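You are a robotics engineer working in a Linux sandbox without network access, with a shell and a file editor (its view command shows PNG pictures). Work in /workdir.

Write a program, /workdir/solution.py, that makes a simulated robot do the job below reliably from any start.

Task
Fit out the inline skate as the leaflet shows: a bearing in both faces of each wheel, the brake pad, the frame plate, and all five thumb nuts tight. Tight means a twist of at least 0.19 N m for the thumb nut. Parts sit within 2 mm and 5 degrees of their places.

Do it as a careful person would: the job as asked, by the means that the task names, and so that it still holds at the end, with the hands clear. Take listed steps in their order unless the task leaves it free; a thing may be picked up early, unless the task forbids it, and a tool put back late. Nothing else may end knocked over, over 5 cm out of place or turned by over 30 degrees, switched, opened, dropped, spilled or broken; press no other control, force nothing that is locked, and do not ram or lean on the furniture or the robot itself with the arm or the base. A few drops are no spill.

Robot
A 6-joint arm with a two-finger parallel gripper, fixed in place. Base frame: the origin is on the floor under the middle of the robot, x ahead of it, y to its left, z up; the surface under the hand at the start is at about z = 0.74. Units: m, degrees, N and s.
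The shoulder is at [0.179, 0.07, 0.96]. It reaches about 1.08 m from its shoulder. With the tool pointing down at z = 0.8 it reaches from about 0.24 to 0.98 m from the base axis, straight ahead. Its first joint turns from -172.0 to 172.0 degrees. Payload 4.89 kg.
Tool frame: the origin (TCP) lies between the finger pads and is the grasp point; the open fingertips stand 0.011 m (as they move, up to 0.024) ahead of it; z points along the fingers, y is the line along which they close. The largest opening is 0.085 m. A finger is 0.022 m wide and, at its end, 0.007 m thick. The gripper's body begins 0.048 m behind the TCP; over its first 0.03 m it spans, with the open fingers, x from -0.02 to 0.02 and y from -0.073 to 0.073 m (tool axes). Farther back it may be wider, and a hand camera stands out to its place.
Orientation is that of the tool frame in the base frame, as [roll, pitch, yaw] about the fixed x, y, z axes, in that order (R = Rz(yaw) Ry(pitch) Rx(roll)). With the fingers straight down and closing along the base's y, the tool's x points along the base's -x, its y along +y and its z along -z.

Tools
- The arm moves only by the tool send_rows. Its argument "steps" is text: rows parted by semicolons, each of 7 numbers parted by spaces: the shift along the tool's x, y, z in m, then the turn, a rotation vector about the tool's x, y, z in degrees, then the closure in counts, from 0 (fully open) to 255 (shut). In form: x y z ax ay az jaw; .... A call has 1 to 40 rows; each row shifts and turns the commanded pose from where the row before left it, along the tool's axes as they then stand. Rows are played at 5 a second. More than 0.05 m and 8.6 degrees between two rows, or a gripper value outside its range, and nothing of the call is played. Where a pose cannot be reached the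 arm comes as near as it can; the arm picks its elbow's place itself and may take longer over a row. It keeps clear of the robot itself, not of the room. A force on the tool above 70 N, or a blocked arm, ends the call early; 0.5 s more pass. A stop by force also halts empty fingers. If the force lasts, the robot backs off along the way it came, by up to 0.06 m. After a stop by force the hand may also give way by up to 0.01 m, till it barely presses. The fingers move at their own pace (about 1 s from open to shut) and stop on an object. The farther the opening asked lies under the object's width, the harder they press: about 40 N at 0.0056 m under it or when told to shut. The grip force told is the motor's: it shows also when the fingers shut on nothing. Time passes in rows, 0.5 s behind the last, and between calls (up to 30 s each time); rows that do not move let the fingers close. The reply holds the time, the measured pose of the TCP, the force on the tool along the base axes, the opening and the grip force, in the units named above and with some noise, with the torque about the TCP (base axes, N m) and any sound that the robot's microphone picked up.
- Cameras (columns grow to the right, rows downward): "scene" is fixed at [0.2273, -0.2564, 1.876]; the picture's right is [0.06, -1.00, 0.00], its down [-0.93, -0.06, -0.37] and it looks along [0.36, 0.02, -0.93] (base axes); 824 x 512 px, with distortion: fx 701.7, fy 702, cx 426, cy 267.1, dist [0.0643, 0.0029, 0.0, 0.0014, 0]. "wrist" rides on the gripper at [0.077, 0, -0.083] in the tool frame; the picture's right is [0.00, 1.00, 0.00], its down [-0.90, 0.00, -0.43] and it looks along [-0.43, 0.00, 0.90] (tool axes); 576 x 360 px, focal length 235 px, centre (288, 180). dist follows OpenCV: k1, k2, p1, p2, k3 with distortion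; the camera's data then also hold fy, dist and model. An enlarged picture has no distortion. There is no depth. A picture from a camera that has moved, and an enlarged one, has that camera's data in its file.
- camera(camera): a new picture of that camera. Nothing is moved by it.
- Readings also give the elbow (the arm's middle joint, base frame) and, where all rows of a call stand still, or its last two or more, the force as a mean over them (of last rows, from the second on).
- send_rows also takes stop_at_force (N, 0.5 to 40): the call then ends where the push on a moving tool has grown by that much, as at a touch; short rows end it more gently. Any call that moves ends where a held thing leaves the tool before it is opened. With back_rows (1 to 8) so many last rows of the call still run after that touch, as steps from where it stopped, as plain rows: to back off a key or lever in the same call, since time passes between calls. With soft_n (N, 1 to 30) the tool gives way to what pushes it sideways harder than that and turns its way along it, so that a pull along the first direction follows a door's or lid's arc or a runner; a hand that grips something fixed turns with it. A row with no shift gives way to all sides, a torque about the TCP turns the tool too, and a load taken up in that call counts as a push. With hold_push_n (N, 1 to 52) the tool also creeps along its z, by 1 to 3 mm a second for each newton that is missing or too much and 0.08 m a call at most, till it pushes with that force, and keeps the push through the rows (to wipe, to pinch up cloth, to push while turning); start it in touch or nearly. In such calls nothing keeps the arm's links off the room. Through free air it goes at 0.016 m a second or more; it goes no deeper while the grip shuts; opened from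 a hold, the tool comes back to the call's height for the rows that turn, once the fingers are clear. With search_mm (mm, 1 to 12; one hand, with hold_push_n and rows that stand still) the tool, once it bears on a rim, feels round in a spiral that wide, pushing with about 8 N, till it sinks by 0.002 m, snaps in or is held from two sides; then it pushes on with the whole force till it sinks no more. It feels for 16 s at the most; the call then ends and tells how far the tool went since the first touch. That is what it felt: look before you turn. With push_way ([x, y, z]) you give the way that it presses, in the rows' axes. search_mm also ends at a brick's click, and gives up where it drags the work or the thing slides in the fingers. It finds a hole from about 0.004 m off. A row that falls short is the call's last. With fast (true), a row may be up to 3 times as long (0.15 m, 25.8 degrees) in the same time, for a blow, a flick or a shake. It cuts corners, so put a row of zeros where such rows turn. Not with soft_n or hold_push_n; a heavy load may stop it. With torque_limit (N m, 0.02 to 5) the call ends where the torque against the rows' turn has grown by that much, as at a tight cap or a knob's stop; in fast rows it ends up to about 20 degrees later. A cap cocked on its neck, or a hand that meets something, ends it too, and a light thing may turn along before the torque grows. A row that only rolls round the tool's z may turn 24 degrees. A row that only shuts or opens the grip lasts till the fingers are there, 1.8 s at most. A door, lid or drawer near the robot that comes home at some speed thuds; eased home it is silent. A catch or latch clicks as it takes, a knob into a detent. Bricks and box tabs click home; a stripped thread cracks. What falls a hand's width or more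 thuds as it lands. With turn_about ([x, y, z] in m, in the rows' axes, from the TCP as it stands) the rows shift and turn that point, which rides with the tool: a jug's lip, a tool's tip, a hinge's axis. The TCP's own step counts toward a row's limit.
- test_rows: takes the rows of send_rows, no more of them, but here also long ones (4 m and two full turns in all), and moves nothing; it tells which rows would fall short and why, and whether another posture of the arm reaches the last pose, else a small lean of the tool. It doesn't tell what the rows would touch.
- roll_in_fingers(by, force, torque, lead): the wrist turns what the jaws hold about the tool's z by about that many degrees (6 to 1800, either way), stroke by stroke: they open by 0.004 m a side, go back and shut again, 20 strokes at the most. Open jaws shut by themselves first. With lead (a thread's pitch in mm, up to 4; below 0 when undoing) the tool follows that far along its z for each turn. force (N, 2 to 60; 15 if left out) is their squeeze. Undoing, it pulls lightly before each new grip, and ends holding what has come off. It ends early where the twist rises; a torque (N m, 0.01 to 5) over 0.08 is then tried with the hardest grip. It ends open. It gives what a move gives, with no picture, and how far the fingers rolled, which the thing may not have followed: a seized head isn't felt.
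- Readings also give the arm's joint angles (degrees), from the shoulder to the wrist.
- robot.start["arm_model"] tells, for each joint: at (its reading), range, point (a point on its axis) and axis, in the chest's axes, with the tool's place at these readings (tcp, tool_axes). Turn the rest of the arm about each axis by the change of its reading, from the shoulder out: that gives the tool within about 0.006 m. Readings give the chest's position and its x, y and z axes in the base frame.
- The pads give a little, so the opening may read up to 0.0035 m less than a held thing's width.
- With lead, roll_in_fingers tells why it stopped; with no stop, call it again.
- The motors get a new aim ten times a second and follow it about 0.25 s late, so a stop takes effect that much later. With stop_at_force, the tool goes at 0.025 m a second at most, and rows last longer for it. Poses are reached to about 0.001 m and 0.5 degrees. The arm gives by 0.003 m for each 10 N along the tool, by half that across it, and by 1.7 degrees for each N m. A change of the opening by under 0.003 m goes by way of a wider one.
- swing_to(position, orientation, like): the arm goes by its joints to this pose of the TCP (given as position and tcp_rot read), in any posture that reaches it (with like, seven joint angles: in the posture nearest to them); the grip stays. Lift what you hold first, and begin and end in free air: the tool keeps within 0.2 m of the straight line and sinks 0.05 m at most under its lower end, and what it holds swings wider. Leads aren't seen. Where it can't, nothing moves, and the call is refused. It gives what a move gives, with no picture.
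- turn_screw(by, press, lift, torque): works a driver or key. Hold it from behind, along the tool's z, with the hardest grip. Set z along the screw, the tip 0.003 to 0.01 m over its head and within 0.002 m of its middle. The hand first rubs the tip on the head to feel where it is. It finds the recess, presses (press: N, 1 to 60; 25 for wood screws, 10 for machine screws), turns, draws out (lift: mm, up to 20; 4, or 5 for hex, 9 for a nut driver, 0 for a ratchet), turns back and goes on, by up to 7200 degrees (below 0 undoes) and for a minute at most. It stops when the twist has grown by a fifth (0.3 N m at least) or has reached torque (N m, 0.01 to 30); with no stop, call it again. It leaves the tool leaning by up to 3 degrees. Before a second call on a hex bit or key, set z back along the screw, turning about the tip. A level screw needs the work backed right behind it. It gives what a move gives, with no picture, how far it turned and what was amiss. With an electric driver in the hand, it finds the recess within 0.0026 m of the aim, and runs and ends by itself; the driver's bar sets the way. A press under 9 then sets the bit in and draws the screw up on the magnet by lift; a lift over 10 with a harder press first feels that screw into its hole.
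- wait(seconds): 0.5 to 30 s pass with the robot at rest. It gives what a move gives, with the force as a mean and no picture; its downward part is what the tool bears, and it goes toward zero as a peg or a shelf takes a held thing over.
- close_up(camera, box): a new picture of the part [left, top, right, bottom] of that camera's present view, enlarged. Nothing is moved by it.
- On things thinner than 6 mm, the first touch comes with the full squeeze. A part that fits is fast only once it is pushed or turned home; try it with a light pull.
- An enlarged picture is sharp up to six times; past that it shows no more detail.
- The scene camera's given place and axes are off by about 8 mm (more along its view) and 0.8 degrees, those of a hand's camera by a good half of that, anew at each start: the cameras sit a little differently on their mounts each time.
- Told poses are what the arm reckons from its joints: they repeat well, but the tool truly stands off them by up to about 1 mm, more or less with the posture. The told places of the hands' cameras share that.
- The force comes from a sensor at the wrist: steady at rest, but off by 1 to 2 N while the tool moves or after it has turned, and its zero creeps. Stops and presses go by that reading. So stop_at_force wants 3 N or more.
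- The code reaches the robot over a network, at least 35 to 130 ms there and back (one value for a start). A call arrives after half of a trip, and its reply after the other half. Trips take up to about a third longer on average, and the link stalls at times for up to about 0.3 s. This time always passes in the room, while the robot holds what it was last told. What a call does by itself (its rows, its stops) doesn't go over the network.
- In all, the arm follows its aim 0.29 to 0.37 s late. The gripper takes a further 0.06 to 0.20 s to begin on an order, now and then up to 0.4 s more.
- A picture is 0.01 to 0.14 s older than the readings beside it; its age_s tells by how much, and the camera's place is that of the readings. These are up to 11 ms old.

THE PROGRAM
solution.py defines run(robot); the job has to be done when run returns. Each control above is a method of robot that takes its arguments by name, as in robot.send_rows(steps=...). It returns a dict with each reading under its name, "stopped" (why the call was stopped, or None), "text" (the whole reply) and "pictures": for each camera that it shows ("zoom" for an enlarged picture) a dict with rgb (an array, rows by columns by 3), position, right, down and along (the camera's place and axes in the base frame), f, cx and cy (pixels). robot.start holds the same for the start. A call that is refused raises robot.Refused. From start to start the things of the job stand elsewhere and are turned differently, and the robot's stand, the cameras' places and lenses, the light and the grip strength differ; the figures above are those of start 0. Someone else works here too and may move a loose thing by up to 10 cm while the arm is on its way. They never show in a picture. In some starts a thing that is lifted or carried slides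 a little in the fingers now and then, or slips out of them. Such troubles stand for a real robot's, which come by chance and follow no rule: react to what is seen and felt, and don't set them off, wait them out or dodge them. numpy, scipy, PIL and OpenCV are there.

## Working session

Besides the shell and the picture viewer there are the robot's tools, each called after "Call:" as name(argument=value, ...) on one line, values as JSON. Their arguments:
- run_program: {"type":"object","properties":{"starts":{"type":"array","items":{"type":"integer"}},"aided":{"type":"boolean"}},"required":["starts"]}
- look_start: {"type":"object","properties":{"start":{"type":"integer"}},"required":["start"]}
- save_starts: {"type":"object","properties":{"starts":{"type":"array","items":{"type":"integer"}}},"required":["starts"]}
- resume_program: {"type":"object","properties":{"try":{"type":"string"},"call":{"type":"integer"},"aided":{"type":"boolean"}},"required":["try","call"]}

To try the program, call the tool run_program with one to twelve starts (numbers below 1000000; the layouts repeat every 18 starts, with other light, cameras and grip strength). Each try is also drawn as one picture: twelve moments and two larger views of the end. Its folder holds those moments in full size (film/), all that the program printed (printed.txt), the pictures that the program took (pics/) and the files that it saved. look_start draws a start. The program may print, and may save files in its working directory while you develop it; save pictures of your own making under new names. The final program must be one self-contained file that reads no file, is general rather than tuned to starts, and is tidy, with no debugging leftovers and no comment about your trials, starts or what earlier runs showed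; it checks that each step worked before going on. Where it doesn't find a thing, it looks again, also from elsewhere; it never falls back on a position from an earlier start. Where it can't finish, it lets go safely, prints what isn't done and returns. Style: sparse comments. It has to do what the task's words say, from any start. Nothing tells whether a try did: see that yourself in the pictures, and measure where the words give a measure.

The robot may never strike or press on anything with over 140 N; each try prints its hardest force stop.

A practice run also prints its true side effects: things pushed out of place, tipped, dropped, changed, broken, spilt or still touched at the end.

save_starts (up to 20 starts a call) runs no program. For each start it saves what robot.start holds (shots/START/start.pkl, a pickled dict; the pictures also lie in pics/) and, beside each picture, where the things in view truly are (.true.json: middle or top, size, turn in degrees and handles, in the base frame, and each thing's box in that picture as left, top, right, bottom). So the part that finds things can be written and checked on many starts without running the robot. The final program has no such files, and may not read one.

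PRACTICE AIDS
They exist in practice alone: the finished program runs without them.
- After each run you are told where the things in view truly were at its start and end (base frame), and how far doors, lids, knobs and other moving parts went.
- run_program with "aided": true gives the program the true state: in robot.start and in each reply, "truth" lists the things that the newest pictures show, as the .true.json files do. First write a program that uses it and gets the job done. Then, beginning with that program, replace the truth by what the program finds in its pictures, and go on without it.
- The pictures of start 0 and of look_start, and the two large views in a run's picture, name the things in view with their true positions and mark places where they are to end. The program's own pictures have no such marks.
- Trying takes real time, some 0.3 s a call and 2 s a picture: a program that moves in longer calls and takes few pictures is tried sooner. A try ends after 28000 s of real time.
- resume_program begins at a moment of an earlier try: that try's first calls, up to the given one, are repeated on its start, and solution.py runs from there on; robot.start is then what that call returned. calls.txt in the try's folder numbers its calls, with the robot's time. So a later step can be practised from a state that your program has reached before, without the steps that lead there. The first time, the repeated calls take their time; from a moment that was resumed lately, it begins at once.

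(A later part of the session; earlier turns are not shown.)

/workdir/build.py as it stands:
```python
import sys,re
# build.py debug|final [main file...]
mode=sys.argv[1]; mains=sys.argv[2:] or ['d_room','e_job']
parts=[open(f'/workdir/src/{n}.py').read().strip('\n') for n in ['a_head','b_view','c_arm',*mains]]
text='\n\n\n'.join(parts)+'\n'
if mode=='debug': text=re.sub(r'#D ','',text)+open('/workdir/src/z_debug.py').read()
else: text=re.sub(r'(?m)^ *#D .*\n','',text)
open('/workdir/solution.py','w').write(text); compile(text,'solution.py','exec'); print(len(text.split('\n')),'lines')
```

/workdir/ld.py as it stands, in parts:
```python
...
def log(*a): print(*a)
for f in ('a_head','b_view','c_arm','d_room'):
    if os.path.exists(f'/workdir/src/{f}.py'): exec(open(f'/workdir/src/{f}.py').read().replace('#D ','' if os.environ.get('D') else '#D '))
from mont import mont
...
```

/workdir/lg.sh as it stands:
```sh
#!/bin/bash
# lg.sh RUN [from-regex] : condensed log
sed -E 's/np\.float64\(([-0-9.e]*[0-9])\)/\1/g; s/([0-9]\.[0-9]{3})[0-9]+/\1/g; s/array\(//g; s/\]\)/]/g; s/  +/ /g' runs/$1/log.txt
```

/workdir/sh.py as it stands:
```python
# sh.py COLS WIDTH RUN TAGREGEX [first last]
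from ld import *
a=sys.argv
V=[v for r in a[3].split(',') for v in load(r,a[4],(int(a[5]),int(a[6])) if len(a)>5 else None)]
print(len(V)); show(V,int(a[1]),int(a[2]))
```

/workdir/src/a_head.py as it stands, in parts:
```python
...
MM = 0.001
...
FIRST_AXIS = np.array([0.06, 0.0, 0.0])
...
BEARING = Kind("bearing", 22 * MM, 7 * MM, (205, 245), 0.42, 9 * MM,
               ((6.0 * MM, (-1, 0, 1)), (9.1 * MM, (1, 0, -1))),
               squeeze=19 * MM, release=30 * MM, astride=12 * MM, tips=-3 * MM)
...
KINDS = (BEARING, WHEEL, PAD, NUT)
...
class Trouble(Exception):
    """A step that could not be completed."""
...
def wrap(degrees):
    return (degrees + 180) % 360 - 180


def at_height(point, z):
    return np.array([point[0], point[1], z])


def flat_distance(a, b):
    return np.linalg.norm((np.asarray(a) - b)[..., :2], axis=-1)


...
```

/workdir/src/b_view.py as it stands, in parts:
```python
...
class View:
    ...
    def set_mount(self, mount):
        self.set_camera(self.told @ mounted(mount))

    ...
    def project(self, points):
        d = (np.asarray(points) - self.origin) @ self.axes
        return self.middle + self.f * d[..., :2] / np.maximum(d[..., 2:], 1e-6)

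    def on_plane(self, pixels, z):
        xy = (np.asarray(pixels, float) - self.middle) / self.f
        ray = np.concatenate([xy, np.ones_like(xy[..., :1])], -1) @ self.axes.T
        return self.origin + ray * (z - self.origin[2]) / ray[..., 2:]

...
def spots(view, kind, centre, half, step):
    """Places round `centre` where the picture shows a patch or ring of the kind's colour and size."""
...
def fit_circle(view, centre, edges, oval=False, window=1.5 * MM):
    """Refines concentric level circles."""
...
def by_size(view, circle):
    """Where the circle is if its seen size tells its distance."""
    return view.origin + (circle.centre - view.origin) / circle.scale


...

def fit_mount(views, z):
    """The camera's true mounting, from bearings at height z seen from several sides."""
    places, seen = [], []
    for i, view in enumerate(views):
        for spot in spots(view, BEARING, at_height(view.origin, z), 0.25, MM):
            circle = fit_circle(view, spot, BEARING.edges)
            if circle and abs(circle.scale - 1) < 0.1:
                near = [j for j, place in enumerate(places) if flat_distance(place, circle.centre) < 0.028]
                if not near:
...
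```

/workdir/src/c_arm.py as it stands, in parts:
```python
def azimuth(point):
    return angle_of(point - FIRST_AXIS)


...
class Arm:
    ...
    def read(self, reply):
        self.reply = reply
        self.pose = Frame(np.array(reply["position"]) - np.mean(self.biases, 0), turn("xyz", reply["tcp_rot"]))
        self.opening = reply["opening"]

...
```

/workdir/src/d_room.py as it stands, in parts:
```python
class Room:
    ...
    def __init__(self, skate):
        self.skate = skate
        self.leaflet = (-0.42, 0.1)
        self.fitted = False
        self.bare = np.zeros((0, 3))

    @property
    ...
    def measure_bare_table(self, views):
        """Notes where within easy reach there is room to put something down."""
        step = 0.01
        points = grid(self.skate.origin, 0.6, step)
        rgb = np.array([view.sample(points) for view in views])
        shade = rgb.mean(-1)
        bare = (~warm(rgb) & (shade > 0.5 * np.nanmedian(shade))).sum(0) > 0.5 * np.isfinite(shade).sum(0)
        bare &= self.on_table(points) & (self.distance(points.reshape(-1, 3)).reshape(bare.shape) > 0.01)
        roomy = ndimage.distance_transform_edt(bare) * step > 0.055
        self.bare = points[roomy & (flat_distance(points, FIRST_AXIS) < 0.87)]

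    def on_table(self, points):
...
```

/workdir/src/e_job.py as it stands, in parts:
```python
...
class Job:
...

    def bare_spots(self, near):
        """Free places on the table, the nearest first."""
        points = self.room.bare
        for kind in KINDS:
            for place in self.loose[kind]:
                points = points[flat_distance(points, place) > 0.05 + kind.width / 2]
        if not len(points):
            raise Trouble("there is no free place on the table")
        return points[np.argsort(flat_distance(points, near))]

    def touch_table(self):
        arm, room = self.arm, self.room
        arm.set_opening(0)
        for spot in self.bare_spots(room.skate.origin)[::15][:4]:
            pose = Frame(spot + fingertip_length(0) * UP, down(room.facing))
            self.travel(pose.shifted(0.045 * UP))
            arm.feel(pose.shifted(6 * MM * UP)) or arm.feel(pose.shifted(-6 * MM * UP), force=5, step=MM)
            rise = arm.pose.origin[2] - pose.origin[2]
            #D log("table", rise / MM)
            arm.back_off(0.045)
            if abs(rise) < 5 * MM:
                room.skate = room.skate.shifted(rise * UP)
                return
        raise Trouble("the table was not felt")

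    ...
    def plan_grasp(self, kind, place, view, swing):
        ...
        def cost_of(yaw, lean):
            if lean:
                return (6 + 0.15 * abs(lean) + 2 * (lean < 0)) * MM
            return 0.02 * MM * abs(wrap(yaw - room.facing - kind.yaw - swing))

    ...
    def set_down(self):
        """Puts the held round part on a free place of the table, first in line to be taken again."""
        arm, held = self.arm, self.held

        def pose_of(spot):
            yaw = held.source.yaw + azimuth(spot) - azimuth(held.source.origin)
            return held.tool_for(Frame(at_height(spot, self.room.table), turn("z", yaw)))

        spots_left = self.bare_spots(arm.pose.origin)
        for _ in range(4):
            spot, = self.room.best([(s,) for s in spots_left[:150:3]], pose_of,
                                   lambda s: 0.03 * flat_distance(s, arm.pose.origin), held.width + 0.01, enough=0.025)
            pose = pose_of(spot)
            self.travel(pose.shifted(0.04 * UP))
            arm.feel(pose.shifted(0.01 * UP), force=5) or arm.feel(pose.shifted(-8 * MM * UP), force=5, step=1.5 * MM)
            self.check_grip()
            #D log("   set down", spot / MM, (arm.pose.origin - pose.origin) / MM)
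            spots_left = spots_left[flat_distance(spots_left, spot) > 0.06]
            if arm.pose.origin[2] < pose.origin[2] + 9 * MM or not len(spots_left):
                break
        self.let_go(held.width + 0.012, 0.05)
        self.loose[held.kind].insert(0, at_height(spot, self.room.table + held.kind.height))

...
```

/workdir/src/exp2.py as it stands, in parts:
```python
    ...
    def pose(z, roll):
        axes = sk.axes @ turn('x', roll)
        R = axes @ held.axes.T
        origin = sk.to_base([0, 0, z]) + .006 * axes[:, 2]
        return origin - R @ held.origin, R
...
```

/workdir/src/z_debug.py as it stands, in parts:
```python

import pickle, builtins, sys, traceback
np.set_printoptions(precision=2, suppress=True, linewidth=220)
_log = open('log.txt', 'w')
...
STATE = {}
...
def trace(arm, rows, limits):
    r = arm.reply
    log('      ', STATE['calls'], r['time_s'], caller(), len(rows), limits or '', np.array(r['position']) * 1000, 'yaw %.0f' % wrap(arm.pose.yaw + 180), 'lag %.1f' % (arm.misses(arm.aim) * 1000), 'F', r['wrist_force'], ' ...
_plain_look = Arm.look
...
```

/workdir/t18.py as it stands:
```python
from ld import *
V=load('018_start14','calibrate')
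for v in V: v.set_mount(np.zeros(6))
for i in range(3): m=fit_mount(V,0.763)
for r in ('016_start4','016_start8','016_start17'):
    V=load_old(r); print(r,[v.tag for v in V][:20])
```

```bash
cd /workdir && cat > ed.py <<'EOF'
def sub(f,old,new):
    f='/workdir/src/'+f+'.py'; s=open(f).read(); assert s.count(old)==1,(f,s.count(old),old); open(f,'w').write(s.replace(old,new))
def between(f,start,end,new):
    f='/workdir/src/'+f+'.py'; s=open(f).read(); i=s.index(start); j=len(s) if end is None else s.index(end,i); open(f,'w').write(s[:i]+new+s[j:])
EOF
python3 - <<'EOF'
from ed import *
between('b_view','def fit_mount(',None,'''def bearings_in(views, z):
    """The bearings at height z, and a row for each sighting: view, bearing, distance by its size, pixel."""
    places, seen = [], []
    for i, view in enumerate(views):
        for spot in spots(view, BEARING, at_height(view.origin, z), 0.25, MM):
            circle = fit_circle(view, spot, BEARING.edges)
            if circle and abs(circle.scale - 1) < 0.1:
                near = [j for j, place in enumerate(places) if flat_distance(place, circle.centre) < 0.028]
                if not near:
                    places.append(circle.centre)
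                distance = np.linalg.norm(by_size(view, circle) - view.origin)
                seen.append((i, near[0] if near else len(places) - 1, distance, *view.project(circle.centre)))
    return np.array(places), np.array(seen)


def fit_mount(views, z):
    """The camera's true mounting, from bearings at height z seen from several sides."""
    def misfit(x):
        points = np.zeros((len(seen), 3))
        for i, view in enumerate(views):
            view.set_mount(x[:6])
            points[which_view == i] = view.on_plane(seen[which_view == i, 3:], z)
        distances = np.linalg.norm(points - np.array([view.origin for view in views])[which_view], axis=1)
        return np.c_[points[:, :2] - x[6:].reshape(-1, 2)[which_bearing], 0.4 * (distances - seen[:, 2])].ravel() / MM

    mount = np.zeros(6)
    for loss in ("soft_l1", "cauchy"):
        places, seen = bearings_in(views, z)
        if len(seen) < 20 or len(set(seen[:, 0])) < len(views) - 1:
            return None
        which_view, which_bearing = seen[:, :2].astype(int).T
        x = least_squares(misfit, np.r_[mount, places[:, :2].ravel()], loss=loss, f_scale=0.2, x_scale=1e-3).x
        mount, error = x[:6], np.percentile(abs(misfit(x)), 80)
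        #D log("mount", len(seen), len(places), x[:3] / MM, np.degrees(x[3:6]), error, np.median(misfit(x)[2::3]) / 0.4)
    return mount if error < 0.6 else None
''')
sub('d_room','''        self.bare = np.zeros((0, 3))
''','''        self.bare, self.elbow_room = np.zeros((0, 3)), np.zeros(0)
''')
sub('d_room','''        roomy = ndimage.distance_transform_edt(bare) * step > 0.055
        self.bare = points[roomy & (flat_distance(points, FIRST_AXIS) < 0.87)]
''','''        handy = bare & (flat_distance(points, FIRST_AXIS) < 0.87)
        self.bare, self.elbow_room = points[handy], ndimage.distance_transform_edt(bare)[handy] * step
''')
between('e_job','    def bare_spots(','    def touch_table','''    def bare_spots(self, near, radius):
        """Places on the table with so much free room round them, the nearest first."""
        points = self.room.bare[self.room.elbow_room > radius]
        for kind in KINDS:
            for place in self.loose[kind]:
                points = points[flat_distance(points, place) > radius + kind.width / 2]
        if not len(points):
            raise Trouble("there is no free place on the table")
        return points[np.argsort(flat_distance(points, near))]

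''')
sub('e_job','self.bare_spots(room.skate.origin)[::15][:4]','self.bare_spots(room.skate.origin, 0.04)[::15][:4]')
sub('e_job','self.bare_spots(arm.pose.origin)','self.bare_spots(arm.pose.origin, held.width / 2 + 0.03)')
sub('e_job','return (6 + 0.15 * abs(lean) + 2 * (lean < 0)) * MM','return (6 + 0.15 * abs(lean) + 2 * (lean < 0) + 0.02 * abs(wrap(2 * (yaw - azimuth(place)))) / 2) * MM')
sub('z_debug',"log('      ', STATE['calls'], r['time_s'],","log('      ', STATE['calls'], r['time_s'], 'w%d' % (time.time() - T0),")
sub('z_debug',"import pickle, builtins, sys, traceback\n","import pickle, builtins, sys, traceback, time\nT0 = time.time()\n")
EOF
D=1 python3 t18.py | head -3; grep -n "roll " runs/018_start14/log.txt | grep screw_down | cut -c1-420 | head -8
```

```text
mount 46 8 [ 0.16  4.57 -3.06] [ 0.56 -0.28  0.45] 0.1782484956488473 0.13027317013339368
mount 46 8 [ 0.14  4.46 -3.39] [ 0.53 -0.28  0.44] 0.17987174119588062 0.12317030875699797
mount 46 8 [ 0.14  4.5  -3.39] [ 0.54 -0.28  0.45] 0.18574285328901047 0.07293019384048416
528:       437 801.7 roll/screw_down/fit 0 roll [649.8 -36.9 848.3] yaw -170 lag 0.0 F [-0.3, 3.3, -2.7] op 0.038 0.0 ['fingers rolled: 1070.0', 'strokes: 7']
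529:       438 864.4 roll/screw_down/fit 0 roll [649.6 -37.4 846. ] yaw -170 lag 0.0 F [-0.7, 2.8, -2.8] op 0.037 0.1 ['fingers rolled: 900.0', 'strokes: 6']
530:       439 898.7 roll/screw_down/fit 0 roll [650.1 -37.2 845.2] yaw 3 lag 0.0 F [-0.1, 0.1, 0.1] op 0.036 0.1 ['fingers rolled: 181.0', 'strokes: 4', 'stopped: the twist at the wrist rose to the torque asked for']
572:       474 1021.6 roll/screw_down/fit 0 roll [649.6 -99.1 847.5] yaw -169 lag 0.0 F [-0.6, 2.6, -3.0] op 0.037 0.1 ['fingers rolled: 1070.0', 'strokes: 7']
573:       475 1084.1 roll/screw_down/fit 0 roll [650.3 -98.9 845.7] yaw -169 lag 0.0 F [-0.3, 2.1, -2.4] op 0.037 0.1 ['fingers rolled: 900.0', 'strokes: 6']
574:       476 1117.7 roll/screw_down/fit 0 roll [650.  -98.8 845.5] yaw -4 lag 0.0 F [-0.2, 0.1, 0.5] op 0.036 0.0 ['fingers rolled: 182.0', 'strokes: 4', 'stopped: the twist at the wrist rose to the torque asked for']
634:       524 1259.9 roll/screw_down/fit 0 roll [ 650.  -160.8  846.8] yaw 180 lag 0.0 F [-0.4, 2.4, -2.3] op 0.038 0.1 ['fingers rolled: 1080.0', 'strokes: 7']
635:       525 1321.6 roll/screw_down/fit 0 roll [ 649.5 -160.6  842.9] yaw 180 lag 0.0 F [-0.5, 2.1, -2.5] op 0.038 0.1 ['fingers rolled: 900.0', 'strokes: 6']
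```

```bash
cd /workdir && python3 build.py debug
```

```text
1430 lines
```

Call:
run_program(starts=[18,35,19,25], aided=true)

```text
start 18: the program ran to its end; ended at 1896 s after 639 calls; force stops 0; side effects: none; picture: runs/019_start18/film.png
truly, at the start (base frame, m): ball bearing middle [0.541, -0.04, 0.76], turned -82.0 degrees; ball bearing middle [0.549, -0.096, 0.76], turned -82.0 degrees; ball bearing middle [0.596, -0.033, 0.76], turned -82.0 degrees; ball bearing middle [0.604, -0.088, 0.76], turned -82.0 degrees; ball bearing middle [0.652, -0.025, 0.76], turned -82.0 degrees; ball bearing middle [0.66, -0.08, 0.76], turned -82.0 degrees; ball bearing middle [0.707, -0.017, 0.76], turned -82.0 degrees; ball bearing middle [0.715, -0.073, 0.76], turned -82.0 degrees; skate wheel middle [0.851, 0.171, 0.751], turned -152.0 degrees; skate wheel middle [0.58, 0.171, 0.751], turned 70.0 degrees; skate wheel middle [0.67, 0.071, 0.751], turned -60.0 degrees; skate wheel middle [0.701, 0.162, 0.751], turned -7.0 degrees; brake pad middle [0.492, -0.468, 0.751], turned 2.0 degrees; outer frame plate middle [0.778, -0.58, 0.755], turned 14.0 degrees; thumb nut middle [0.507, -0.371, 0.747], turned -39.0 degrees; thumb nut middle [0.84, -0.677, 0.747], turned 168.0 degrees
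truly, at the end (base frame, m): skate wheel middle [0.601, -0.373, 0.798], turned -162.0 degrees; skate wheel middle [0.6, -0.188, 0.798], turned 70.0 degrees; skate wheel middle [0.6, -0.249, 0.798], turned -61.0 degrees; skate wheel middle [0.6, -0.311, 0.798], turned -6.0 degrees; brake pad middle [0.608, -0.43, 0.798], turned 9.0 degrees; outer frame plate middle [0.61, -0.308, 0.813], turned -90.0 degrees; thumb nut middle [0.6, -0.187, 0.823], turned -40.0 degrees; thumb nut middle [0.608, -0.43, 0.822], turned 84.0 degrees; thumb nut middle [0.6, -0.249, 0.823], turned -139.0 degrees; thumb nut middle [0.6, -0.311, 0.823], turned -47.0 degrees; thumb nut middle [0.6, -0.373, 0.823], turned 60.0 degrees; frame rest middle [0.778, -0.58, 0.746], turned 14.0 degrees
The skate is fitted out.

start 35: the program ran to its end; ended at 506 s after 273 calls; force stops 3, the hardest at 106 N; side effects: none; picture: runs/019_start35/film.png
truly, at the start (base frame, m): ball bearing middle [0.785, -0.04, 0.76], turned -136.0 degrees; ball bearing middle [0.744, -0.079, 0.76], turned -136.0 degrees; ball bearing middle [0.824, -0.08, 0.76], turned -136.0 degrees; ball bearing middle [0.783, -0.119, 0.76], turned -136.0 degrees; ball bearing middle [0.863, -0.12, 0.76], turned -136.0 degrees; ball bearing middle [0.822, -0.159, 0.76], turned -136.0 degrees; ball bearing middle [0.902, -0.161, 0.76], turned -136.0 degrees; ball bearing middle [0.862, -0.2, 0.76], turned -136.0 degrees; skate wheel middle [0.617, -0.08, 0.751], turned 136.0 degrees; skate wheel middle [0.862, 0.143, 0.751], turned 41.0 degrees; skate wheel middle [0.959, -0.002, 0.751], turned 175.0 degrees; skate wheel middle [1.111, -0.18, 0.751], turned -178.0 degrees; brake pad middle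 [0.47, -0.673, 0.751], turned -133.0 degrees; outer frame plate middle [0.517, -0.552, 0.755], turned -54.0 degrees; thumb nut middle [0.382, -0.349, 0.747], turned 6.0 degrees; thumb nut middle [0.513, -0.431, 0.747], turned -34.0 degrees
truly, at the end (base frame, m): ball bearing middle [0.549, -0.299, 0.79], turned -136.0 degrees; ball bearing middle [0.593, -0.255, 0.79], turned -109.0 degrees; ball bearing middle [0.863, -0.12, 0.76], turned -136.0 degrees; ball bearing middle [0.822, -0.159, 0.76], turned -136.0 degrees; ball bearing middle [0.902, -0.161, 0.76], turned -136.0 degrees; ball bearing middle [0.862, -0.2, 0.76], turned -136.0 degrees; skate wheel middle [0.681, -0.168, 0.798], turned 151.0 degrees; skate wheel middle [0.637, -0.212, 0.798], turned 40.0 degrees; skate wheel middle [0.593, -0.255, 0.798], turned 126.0 degrees; skate wheel middle [1.111, -0.18, 0.751], turned -178.0 degrees; brake pad middle [0.47, -0.673, 0.751], turned -133.0 degrees; outer frame plate middle [0.517, -0.552, 0.755], turned -54.0 degrees; thumb nut middle [0.382, -0.349, 0.747], turned 6.0 degrees; thumb nut middle [0.513, -0.431, 0.747], turned -34.0 degrees; thumb nut middle [0.345, -0.497, 0.747], turned -4.0 degrees; thumb nut middle [0.311, -0.443, 0.747], turned 0.0 degrees
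Stopped: the arm is blocked.
Not done: wheel 4, upper bearing 1, upper bearing 2, upper bearing 3, upper bearing 4, brake pad, frame plate, thumb nut 1, thumb nut 2, thumb nut 3, thumb nut 4, thumb nut 5.

start 19: the program ran to its end; ended at 1880 s after 684 calls; force stops 0; side effects: none; picture: runs/019_start19/film.png
truly, at the start (base frame, m): ball bearing middle [0.562, 0.064, 0.76], turned -89.0 degrees; ball bearing middle [0.563, 0.008, 0.76], turned -89.0 degrees; ball bearing middle [0.618, 0.065, 0.76], turned -89.0 degrees; ball bearing middle [0.619, 0.009, 0.76], turned -89.0 degrees; ball bearing middle [0.674, 0.066, 0.76], turned -89.0 degrees; ball bearing middle [0.675, 0.011, 0.76], turned -89.0 degrees; ball bearing middle [0.73, 0.068, 0.76], turned -89.0 degrees; ball bearing middle [0.731, 0.012, 0.76], turned -89.0 degrees; skate wheel middle [0.518, 0.142, 0.751], turned -90.0 degrees; skate wheel middle [0.596, 0.23, 0.751], turned -89.0 degrees; skate wheel middle [0.679, 0.218, 0.751], turned 98.0 degrees; skate wheel middle [0.777, 0.272, 0.751], turned -120.0 degrees; brake pad middle [0.832, -0.499, 0.751], turned -67.0 degrees; outer frame plate middle [0.673, -0.425, 0.755], turned 4.0 degrees; thumb nut middle [0.719, -0.579, 0.747], turned -93.0 degrees; thumb nut middle [0.852, -0.571, 0.747], turned 63.0 degrees
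truly, at the end (base frame, m): skate wheel middle [0.6, -0.087, 0.798], turned -78.0 degrees; skate wheel middle [0.6, -0.149, 0.798], turned -89.0 degrees; skate wheel middle [0.6, -0.211, 0.798], turned 98.0 degrees; skate wheel middle [0.6, -0.273, 0.798], turned -121.0 degrees; brake pad middle [0.608, -0.33, 0.798], turned -64.0 degrees; outer frame plate middle [0.611, -0.208, 0.813], turned -90.0 degrees; thumb nut middle [0.6, -0.211, 0.823], turned -94.0 degrees; thumb nut middle [0.773, -0.5, 0.747], turned -93.0 degrees; thumb nut middle [0.6, -0.087, 0.823], turned -91.0 degrees; thumb nut middle [0.6, -0.273, 0.823], turned -5.0 degrees; thumb nut middle [0.6, -0.149, 0.823], turned 98.0 degrees; frame rest middle [0.673, -0.425, 0.746], turned 4.0 degrees; steel rod middle [0.51, -0.82, 0.757], turned 0.0 degrees; steel rod middle [0.51, -0.851, 0.757], turned 0.0 degrees; steel rod middle [0.51, -0.882, 0.757], turned 0.0 degrees
Stopped: the thumb nut could not be gripped.
Not done: thumb nut 5.

start 25: the program ran to its end; ended at 1846 s after 591 calls; force stops 0; side effects: none; picture: runs/019_start25/film.png
truly, at the start (base frame, m): ball bearing middle [0.526, 0.025, 0.76], turned -92.0 degrees; ball bearing middle [0.524, -0.031, 0.76], turned -92.0 degrees; ball bearing middle [0.582, 0.023, 0.76], turned -92.0 degrees; ball bearing middle [0.579, -0.033, 0.76], turned -92.0 degrees; ball bearing middle [0.638, 0.021, 0.76], turned -92.0 degrees; ball bearing middle [0.635, -0.035, 0.76], turned -92.0 degrees; ball bearing middle [0.694, 0.018, 0.76], turned -92.0 degrees; ball bearing middle [0.691, -0.037, 0.76], turned -92.0 degrees; skate wheel middle [0.582, 0.218, 0.751], turned -180.0 degrees; skate wheel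 middle [0.757, 0.212, 0.751], turned -111.0 degrees; skate wheel middle [0.708, 0.119, 0.751], turned 149.0 degrees; skate wheel middle [0.853, 0.233, 0.751], turned 98.0 degrees; brake pad middle [0.75, -0.611, 0.751], turned -124.0 degrees; outer frame plate middle [0.613, -0.472, 0.755], turned 2.0 degrees; thumb nut middle [0.493, -0.355, 0.747], turned 115.0 degrees; thumb nut middle [0.534, -0.631, 0.747], turned -1.0 degrees
truly, at the end (base frame, m): skate wheel middle [0.6, -0.137, 0.798], turned 179.0 degrees; skate wheel middle [0.601, -0.261, 0.798], turned -110.0 degrees; skate wheel middle [0.6, -0.198, 0.798], turned 148.0 degrees; skate wheel middle [0.6, -0.323, 0.798], turned 97.0 degrees; brake pad middle [0.608, -0.38, 0.798], turned -126.0 degrees; outer frame plate middle [0.611, -0.258, 0.813], turned -90.0 degrees; thumb nut middle [0.6, -0.137, 0.823], turned 115.0 degrees; thumb nut middle [0.6, -0.261, 0.823], turned -16.0 degrees; thumb nut middle [0.6, -0.199, 0.823], turned 22.0 degrees; thumb nut middle [0.6, -0.323, 0.823], turned -23.0 degrees; thumb nut middle [0.608, -0.38, 0.822], turned -152.0 degrees; frame rest middle [0.613, -0.472, 0.746], turned 2.0 degrees
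The skate is fitted out.
```

```bash
cd /workdir; for r in 019_start18 019_start19 019_start25; do echo $r; grep -E "^ +[0-9]+ [0-9.]+ w[0-9]+" runs/$r/log.txt | awk 'NR%45==1{printf "%s:%s:%s ",$1,$2,$3}'; echo; done; ./lg.sh 019_start35 | cut -c1-260 | sed -n '/===== wheel 4/,$p'
```

```text
019_start18
1:2.0:w1 71:117.5:w101 125:217.7:w177 180:322.2:w263 234:426.0:w344 290:516.7:w422 345:609.9:w492 399:723.5:w591 450:961.3:w789 499:1353.9:w1075 550:1590.8:w1276 621:1700.9:w1383 
019_start19
1:2.0:w1 72:134.0:w112 127:239.5:w189 182:350.0:w279 238:457.1:w366 293:560.1:w447 348:655.0:w519 405:766.4:w603 454:1016.4:w804 513:1271.1:w987 574:1529.0:w1161 627:1789.7:w1376 
019_start25
1:2.0:w1 71:123.8:w102 125:224.8:w177 178:328.1:w256 234:437.8:w342 290:530.0:w420 349:631.6:w494 402:735.8:w580 455:981.9:w771 509:1225.0:w955 561:1624.5:w1257 
===== wheel 4 262 479.4
 best [-20 42 0] worth 16.0 clear 47.9 stretch 0.775 roll -14
 263 483.4 w402 travel/locate/pick/fit 15 [1020. -135.5 949.7] yaw -30 lag 0.8 F [0.1, 2.4, 0.6] op 0.074 0.1 
 measure wheel ([1099.75, -175.72, 774.12], 0.951, 0.017, 1.378)
 best [185.22 -48. ] worth -77.3 clear -46.4 stretch 0.810 roll -161
 266 492.9 w409 travel/pick/fit 49 [970.1 -90. 890.5] yaw -175 lag 164.9 F [-1.1, -4.7, -4.8] op 0.074 0.1 
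 267 494.7 w410 travel/pick/fit 49 [1063.7 -174.9 873.2] yaw -169 lag 88.4 F [-1.4, -1.6, -2.8] op 0.079 0.1 ['stops so far: 1, the hardest at 104 N', 'stopped in row 7: the force on the tool passed its limit at 104 N (the readings are from after the stop); th
 268 496.7 w411 travel/pick/fit 4 [1063.1 -175.4 880.4] yaw -170 lag 10.9 F [-4.7, -3.2, -1.5] op 0.074 0.9 ['stops so far: 1, the hardest at 104 N']
 269 497.9 w412 travel/pick/fit 5 [1062.2 -175.2 866.6] yaw -167 lag 84.4 F [-2.7, -0.1, -1.9] op 0.077 0.1 ['stops so far: 2, the hardest at 106 N', 'stopped in row 3: the force on the tool passed its limit at 106 N (the readings are from after the stop); the
 270 499.4 w413 travel/pick/fit 4 [1062.4 -174.1 872.2] yaw -168 lag 9.0 F [-5.2, -2.7, -0.9] op 0.074 1.3 ['stops so far: 2, the hardest at 106 N']
 271 501.0 w414 travel/pick/fit 6 [1061.4 -171.2 860.5] yaw -167 lag 79.5 F [-1.1, 1.6, -0.3] op 0.076 0.0 ['stops so far: 3, the hardest at 106 N', 'stopped in row 4: the force on the tool passed its limit at 93 N (the readings are from after the stop); the c
 272 502.6 w415 travel/pick/fit 4 [1061. -169.3 865.8] yaw -168 lag 8.9 F [-4.5, -3.5, -2.8] op 0.074 1.0 ['stops so far: 3, the hardest at 106 N']
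PRINT Stopped: the arm is blocked.
 273 505.7 w417 withdraw 12 [817.9 73.5 990.8] yaw -168 lag 1.3 F [-1.2, -4.7, -4.6] op 0.074 0.0 ['stops so far: 3, the hardest at 106 N']
PRINT Not done: wheel 4, upper bearing 1, upper bearing 2, upper bearing 3, upper bearing 4, brake pad, frame plate, thumb nut 1, thumb nut 2, thumb nut 3, thumb nut 4, thumb nut 5.
```

View /workdir/runs/019_start35/film.png

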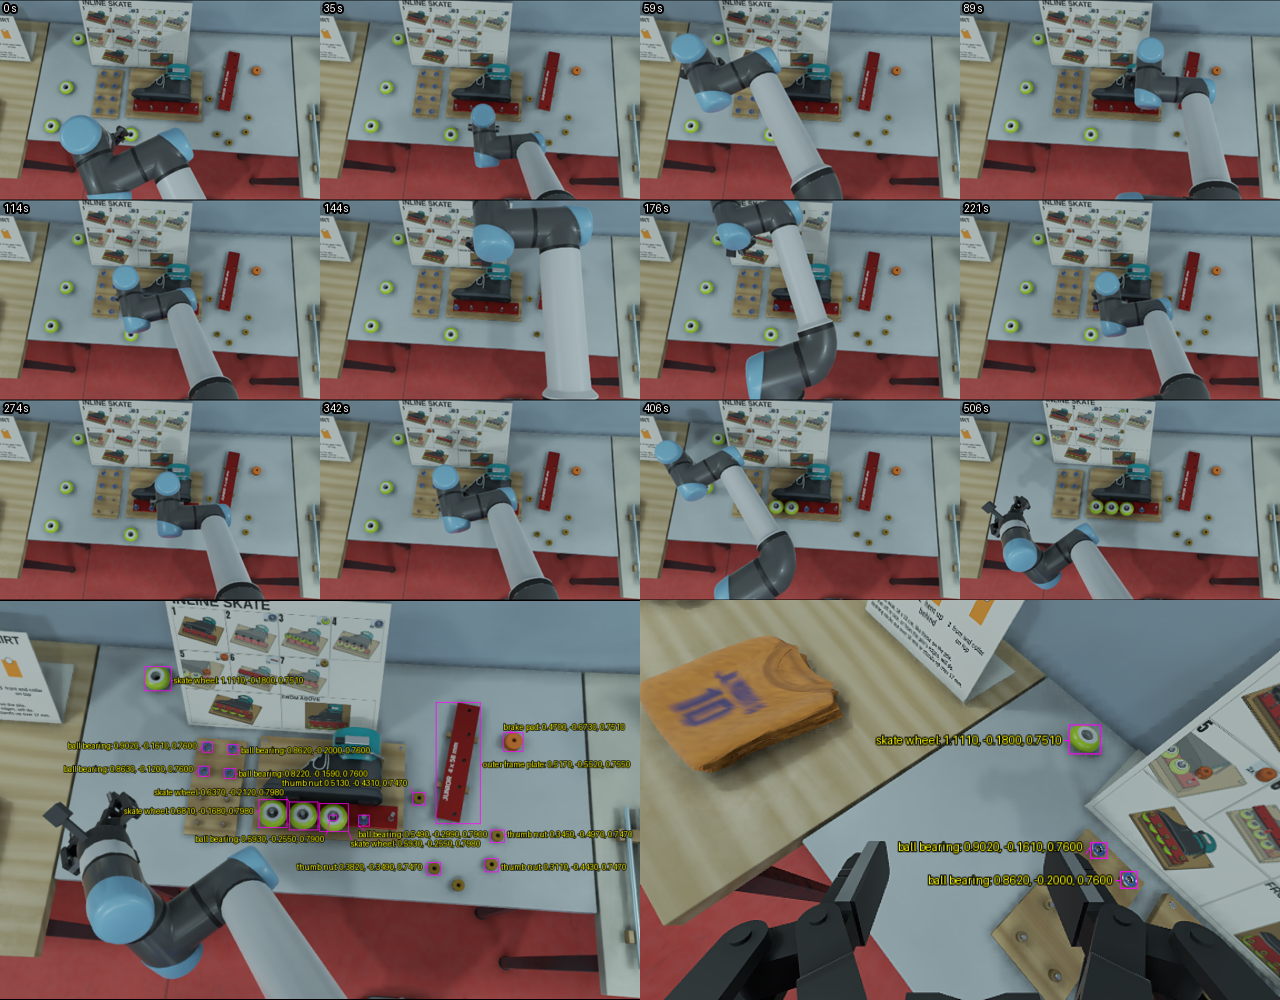

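```bash
cd /workdir && ./lg.sh 019_start19 | cut -c1-220 | sed -n '/===== thumb nut 5/,$p' | head -120; ./lg.sh 019_start35 | head -40 | grep -v -E '^ [0-9]+ [0-9.]+ '; ./lg.sh 019_start35 | grep -E "^(leaflet|skate|mount|table)"
```

```text
===== thumb nut 5 614 1768.7
 best [ 0 30 0] worth 19.0 clear 119.2 stretch 0.781 roll 8
 615 1772.0 w1360 travel/locate/pick/fit 12 [ 825.5 -550.2 920.1] yaw -36 lag 1.1 F [0.0, 0.2, -0.7] op 0.04 0.1 
 measure thumb nut ([ 851.98, -570.71, 754.31], 0.986, 0.145, -3.078)
 best [-35.78 18. ] worth 3.3 clear 42.0 stretch 0.790 roll 8
 618 1774.8 w1364 travel/pick/fit 6 [ 836. -559.4 806.3] yaw -36 lag 1.2 F [0.3, 0.2, -0.4] op 0.04 0.1 
 measure thumb nut ([ 852.02, -570.6 , 754.31], 0.980, 0.159, -2.289)
 at hover thumb nut [ 851.98 -570.71 740.31] [0.04 0.1 0. ] ([0.852, -0.571, 0.747], 63.0, 0, [0.74, 0.754]
 620 1776.5 w1365 pick/fit 4 [ 838. -561.3 794. ] yaw -36 lag 0.8 F [0.2, -0.1, -0.1] op 0.04 0.0 
 621 1778.6 w1367 pick/fit 7 {'stop_at_force': 6} [ 846.3 -566.2 767.6] yaw -36 lag 1.1 F [-0.1, 0.2, -0.7] op 0.04 0.0 
 622 1780.4 w1368 grip/pick/fit 3 [ 846.3 -566.2 767.8] yaw -36 lag 1.3 F [-0.2, 0.4, -0.2] op 0.024 9.6 
 held [ 2.19 0. 27.64]
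 623 1782.9 w1371 pick/fit 7 [ 846.6 -567. 802.2] yaw -36 lag 1.9 F [-0.2, 0.0, -0.6] op 0.021 0.1 ['stopped in row 7: the held thing left the tool; the commanded pose is now the measured one']
SLIPPED
 624 1784.7 w1372 back_off/fit 5 [ 839.3 -561.2 830.9] yaw -36 lag 0.5 F [0.0, 0.2, -0.9] op 0.021 0.1 
 best [ 0 26 0] worth 19.8 clear 153.7 stretch 0.775 roll 9
 625 1787.1 w1374 travel/look_for_stray/fit 7 [ 789.3 -525.4 999.3] yaw -36 lag 0.4 F [0.0, 0.3, -0.5] op 0.085 0.0 
strays thumb nut [[321.49, 250.5 , 14. ]]
 best [ 0 26 0] worth 19.8 clear 105.0 stretch 0.791 roll 8
 627 1789.7 w1376 travel/locate/pick/fit 6 [ 839.4 -522.2 913.8] yaw -34 lag 0.8 F [-0.4, 0.3, -0.2] op 0.04 0.0 
 measure thumb nut None
strays thumb nut []
 630 1795.3 w1382 travel/survey/locate/pick/fit 21 [ 664.5 191.8 1147.8] yaw 0 lag 1.1 F [-0.1, -0.2, -0.2] op 0.0 23.2 
 632 1797.8 w1384 travel/survey/locate/pick/fit 8 [ 664.8 -7.8 1148.6] yaw 0 lag 0.4 F [-0.4, 0.5, -0.3] op 0.0 23.3 
 634 1800.3 w1387 travel/survey/locate/pick/fit 8 [ 664.1 -208.1 1148.9] yaw -0 lag 1.3 F [-0.2, 0.4, -0.1] op 0.0 23.4 
 636 1802.8 w1390 travel/survey/locate/pick/fit 8 [ 664.9 -407.1 1148.9] yaw 0 lag 1.1 F [-0.1, 0.5, -0.5] op 0.0 23.7 
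 638 1805.2 w1392 travel/survey/locate/pick/fit 7 [ 596.9 -539.5 1148.7] yaw -0 lag 1.0 F [0.1, 0.6, -0.3] op 0.0 23.4 
 best [ 0 26 0] worth 19.8 clear 107.4 stretch 0.787 roll 8
 640 1809.1 w1396 travel/locate/pick/fit 11 [ 838. -515.8 915. ] yaw -33 lag 2.4 F [0.1, 0.1, -0.1] op 0.04 0.1 
 measure thumb nut ([ 853.48, -530.31, 754.31], 0.952, 0.437, -11.565)
 best [-33.76 12. ] worth 4.2 clear 43.2 stretch 0.792 roll 8
 643 1811.9 w1399 travel/pick/fit 6 [ 841.8 -522.8 806.1] yaw -34 lag 0.6 F [-0.2, 0.3, 0.0] op 0.04 0.1 
 measure thumb nut ([ 852.56, -529.81, 754.31], 0.978, 0.244, -2.708)
 at hover thumb nut [ 853.48 -530.31 740.31] [-0.92 0.5 0. ] ([0.855, -0.532, 0.747], -92.0, 180, [0.74, 0.754]
 645 1813.6 w1401 pick/fit 4 [ 842.7 -523.8 794.8] yaw -34 lag 0.6 F [-0.1, 0.4, -0.2] op 0.04 0.1 
 646 1815.9 w1403 pick/fit 8 {'stop_at_force': 6} [ 847.3 -526.4 766.6] yaw -34 lag 1.4 F [-0.1, 0.0, -0.1] op 0.04 0.1 
 647 1817.7 w1405 grip/pick/fit 3 [ 847.3 -526.5 766.7] yaw -34 lag 1.2 F [-0.4, -0.3, 0.1] op 0.025 10.5 
 held [ 0.06 0. 26.44]
 648 1819.9 w1407 pick/fit 7 [ 847.5 -526.5 802.2] yaw -34 lag 0.8 F [0.2, -0.2, -1.4] op 0.025 10.5 
 best [] worth 22.5 clear 42.6 stretch 0.704 roll 9
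 649 1826.9 w1414 travel/set_down/fit 31 [ 765.3 -495.2 805.5] yaw -35 lag 1.7 F [0.2, -0.2, -0.7] op 0.025 10.5 
 650 1829.2 w1417 set_down/fit 8 {'stop_at_force': 5} [ 765.6 -494.9 777.4] yaw -35 lag 1.3 F [-0.2, 0.0, -0.1] op 0.025 10.3 
 651 1832.1 w1420 set_down/fit 13 {'stop_at_force': 5} [ 765.7 -495. 766.8] yaw -35 lag 8.6 F [-0.2, -0.1, 0.7] op 0.025 10.3 ['stopped in row 11: force; ']
 set down [ 770.85 -497.97 740.31] [ 0.09 -0.36 0.1 ]
 652 1833.9 w1421 grip/let_go/set_down/fit 3 [ 765.7 -495. 766.8] yaw -35 lag 0.0 F [-0.1, 0.2, -0.1] op 0.036 0.0 
 653 1836.0 w1423 back_off/let_go/set_down/fit 7 [ 757.6 -488.1 815. ] yaw -35 lag 1.1 F [-0.4, -0.2, -0.6] op 0.036 0.1 
 best [ 0 14 0] worth 22.2 clear 140.1 stretch 0.794 roll 8
 654 1838.2 w1425 travel/locate/pick/fit 5 [ 790.4 -512.6 895.3] yaw -35 lag 0.8 F [-0.5, 0.3, -0.6] op 0.04 0.0 
 measure thumb nut ([ 773.1 , -500.05, 754.31], 0.985, 0.32, -3.359)
 best [-0.03 0. ] worth 12.0 clear 29.1 stretch 0.763 roll 44
 657 1841.2 w1428 travel/pick/fit 8 [ 771.8 -499.6 806. ] yaw -0 lag 1.0 F [0.0, -0.3, 0.0] op 0.04 0.2 
 measure thumb nut None
 at hover thumb nut [ 773.1 -500.05 740.31] None ([0.773, -0.5, 0.747], -93.0, 180, [0.74, 0.754]
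 best [ 0 14 0] worth 22.2 clear 137.9 stretch 0.797 roll 8
 659 1844.1 w1431 travel/locate/pick/fit 8 [ 792.5 -514.2 895.7] yaw -35 lag 1.0 F [-0.5, 0.0, -0.7] op 0.04 0.2 
 measure thumb nut ([ 773.18, -500.07, 754.31], 0.985, 0.32, -3.298)
 best [-0.03 0. ] worth 12.0 clear 29.1 stretch 0.763 roll 44
 662 1847.1 w1434 travel/pick/fit 8 [ 772.7 -499.5 806.3] yaw 0 lag 0.7 F [-0.1, -0.6, 0.2] op 0.04 0.1 
 measure thumb nut None
 at hover thumb nut [ 773.18 -500.07 740.31] None ([0.773, -0.5, 0.747], -93.0, 180, [0.74, 0.754]
 best [ 0 14 0] worth 22.2 clear 137.8 stretch 0.797 roll 8
 664 1850.0 w1437 travel/locate/pick/fit 8 [ 792.7 -514.5 895.2] yaw -35 lag 0.5 F [-0.3, 0.2, -1.1] op 0.04 0.1 
 measure thumb nut ([ 773.1 , -499.95, 754.31], 0.985, 0.296, -3.504)
 best [59.97 0. ] worth 12.0 clear 25.5 stretch 0.763 roll 104
 667 1854.4 w1441 travel/pick/fit 15 [ 772.9 -499.6 806.4] yaw 60 lag 0.8 F [0.6, -1.0, 0.7] op 0.04 0.1 
 measure thumb nut None
 at hover thumb nut [ 773.1 -499.95 740.31] None ([0.773, -0.5, 0.747], -93.0, 180, [0.74, 0.754]
 best [ 0 14 0] worth 22.2 clear 137.9 stretch 0.797 roll 8
 669 1858.7 w1445 travel/locate/pick/fit 15 [ 792.3 -513.9 895. ] yaw -35 lag 0.8 F [-0.5, 0.2, -0.8] op 0.04 0.1 
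 measure thumb nut ([ 773.08, -499.9 , 754.31], 0.985, 0.335, -3.300)
 best [-60.03 0. ] worth 12.0 clear 43.7 stretch 0.763 roll -16
 672 1861.5 w1448 travel/pick/fit 7 [ 772.6 -500.2 807.1] yaw -60 lag 1.2 F [-1.0, 0.3, -0.2] op 0.04 0.1 
 measure thumb nut None
 at hover thumb nut [ 773.08 -499.9 740.31] None ([0.773, -0.5, 0.747], -93.0, 180, [0.74, 0.754]
 best [ 0 14 0] worth 22.2 clear 137.9 stretch 0.797 roll 8
 674 1864.0 w1451 travel/locate/pick/fit 7 [ 793. -513.8 894.6] yaw -35 lag 1.0 F [-0.6, 0.2, -0.5] op 0.04 0.2 
 measure thumb nut ([ 773.29, -500.08, 754.31], 0.983, 0.349, -3.963)
 best [89.97 0. ] worth 12.0 clear 36.2 stretch 0.763 roll 134
 677 1869.2 w1456 travel/pick/fit 19 [ 772.7 -500.3 806. ] yaw 90 lag 1.2 F [1.1, -1.2, 0.4] op 0.04 0.0 
 measure thumb nut None
 at hover thumb nut [ 773.29 -500.08 740.31] None ([0.773, -0.5, 0.747], -93.0, 180, [0.74, 0.754]
 best [ 0 14 0] worth 22.2 clear 137.7 stretch 0.797 roll 8
 679 1874.2 w1460 travel/locate/pick/fit 19 [ 793.4 -514.3 895.3] yaw -35 lag 0.8 F [-0.7, 0.4, -0.6] op 0.04 0.1 
 measure thumb nut ([ 773.31, -500.01, 754.31], 0.986, 0.29, -3.248)
 best [-0.03 0. ] worth 12.0 clear 29.1 stretch 0.763 roll 44
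 682 1877.2 w1463 travel/pick/fit 8 [ 772.5 -500.1 807.3] yaw -0 lag 1.0 F [-0.2, -0.1, -0.1] op 0.04 0.1 
 measure thumb nut None
 at hover thumb nut [ 773.31 -500.01 740.31] None ([0.773, -0.5, 0.747], -93.0, 180, [0.74, 0.754]
PRINT Stopped: the thumb nut could not be gripped.
 684 1880.3 w1466 withdraw 11 [ 524.1 -500.2 989.2] yaw -0 lag 1.8 F [0.0, 0.1, 0.4] op 0.04 0.0 
PRINT Not done: thumb nut 5.
leaflet (-0.353, 0.074) 410 [0.78 0.98]
leaflet (-0.353, 0.074) 410 [0.78 0.98]
loose bearing [[-283.53]
 [ -17.5 ]]
loose wheel [[-136.35 -459.64 -425.86 -407.33]
 [-104.58 -89.05 76.29 302.28]]
loose brake pad [[381.02]
 [202.18]]
loose thumb nut [[ 266.77 215.74 329.42 344.63 184.42]
 [-113.68 -83.1 -68.54 -5.59 65.92]]
bare 2468
table 0.122
mount 37 8 [-2.61 1.65 -1.38] [-0. -0.11 -0.03] 0.308 0.072
mount 36 8 [-2.44 1.61 -1.53] [-0.02 -0.14 -0.04] 0.333 0.108
stud 0 Circle(centre=[ 0.68, -0.17, 0.79], scale=0.995, squash=0.0, spread=2.694e-05) [1.14 0.3 0. ] 2.406
leaflet (-0.353, 0.074) 410 [0.78 0.98]
leaflet (-0.353, 0.074) 410 [0.78 0.98]
table 0.122
mount 37 8 [-2.61 1.65 -1.38] [-0. -0.11 -0.03] 0.308 0.072
mount 36 8 [-2.44 1.61 -1.53] [-0.02 -0.14 -0.04] 0.333 0.108
skate [ 594.8 -254.32 740.12] -135.008 0.245
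leaflet (-0.351, 0.076) 412 [0.78 0.98]
```

```bash
cd /workdir && python3 sh.py 4 400 019_start19 . 614 672
```

```text
25
```

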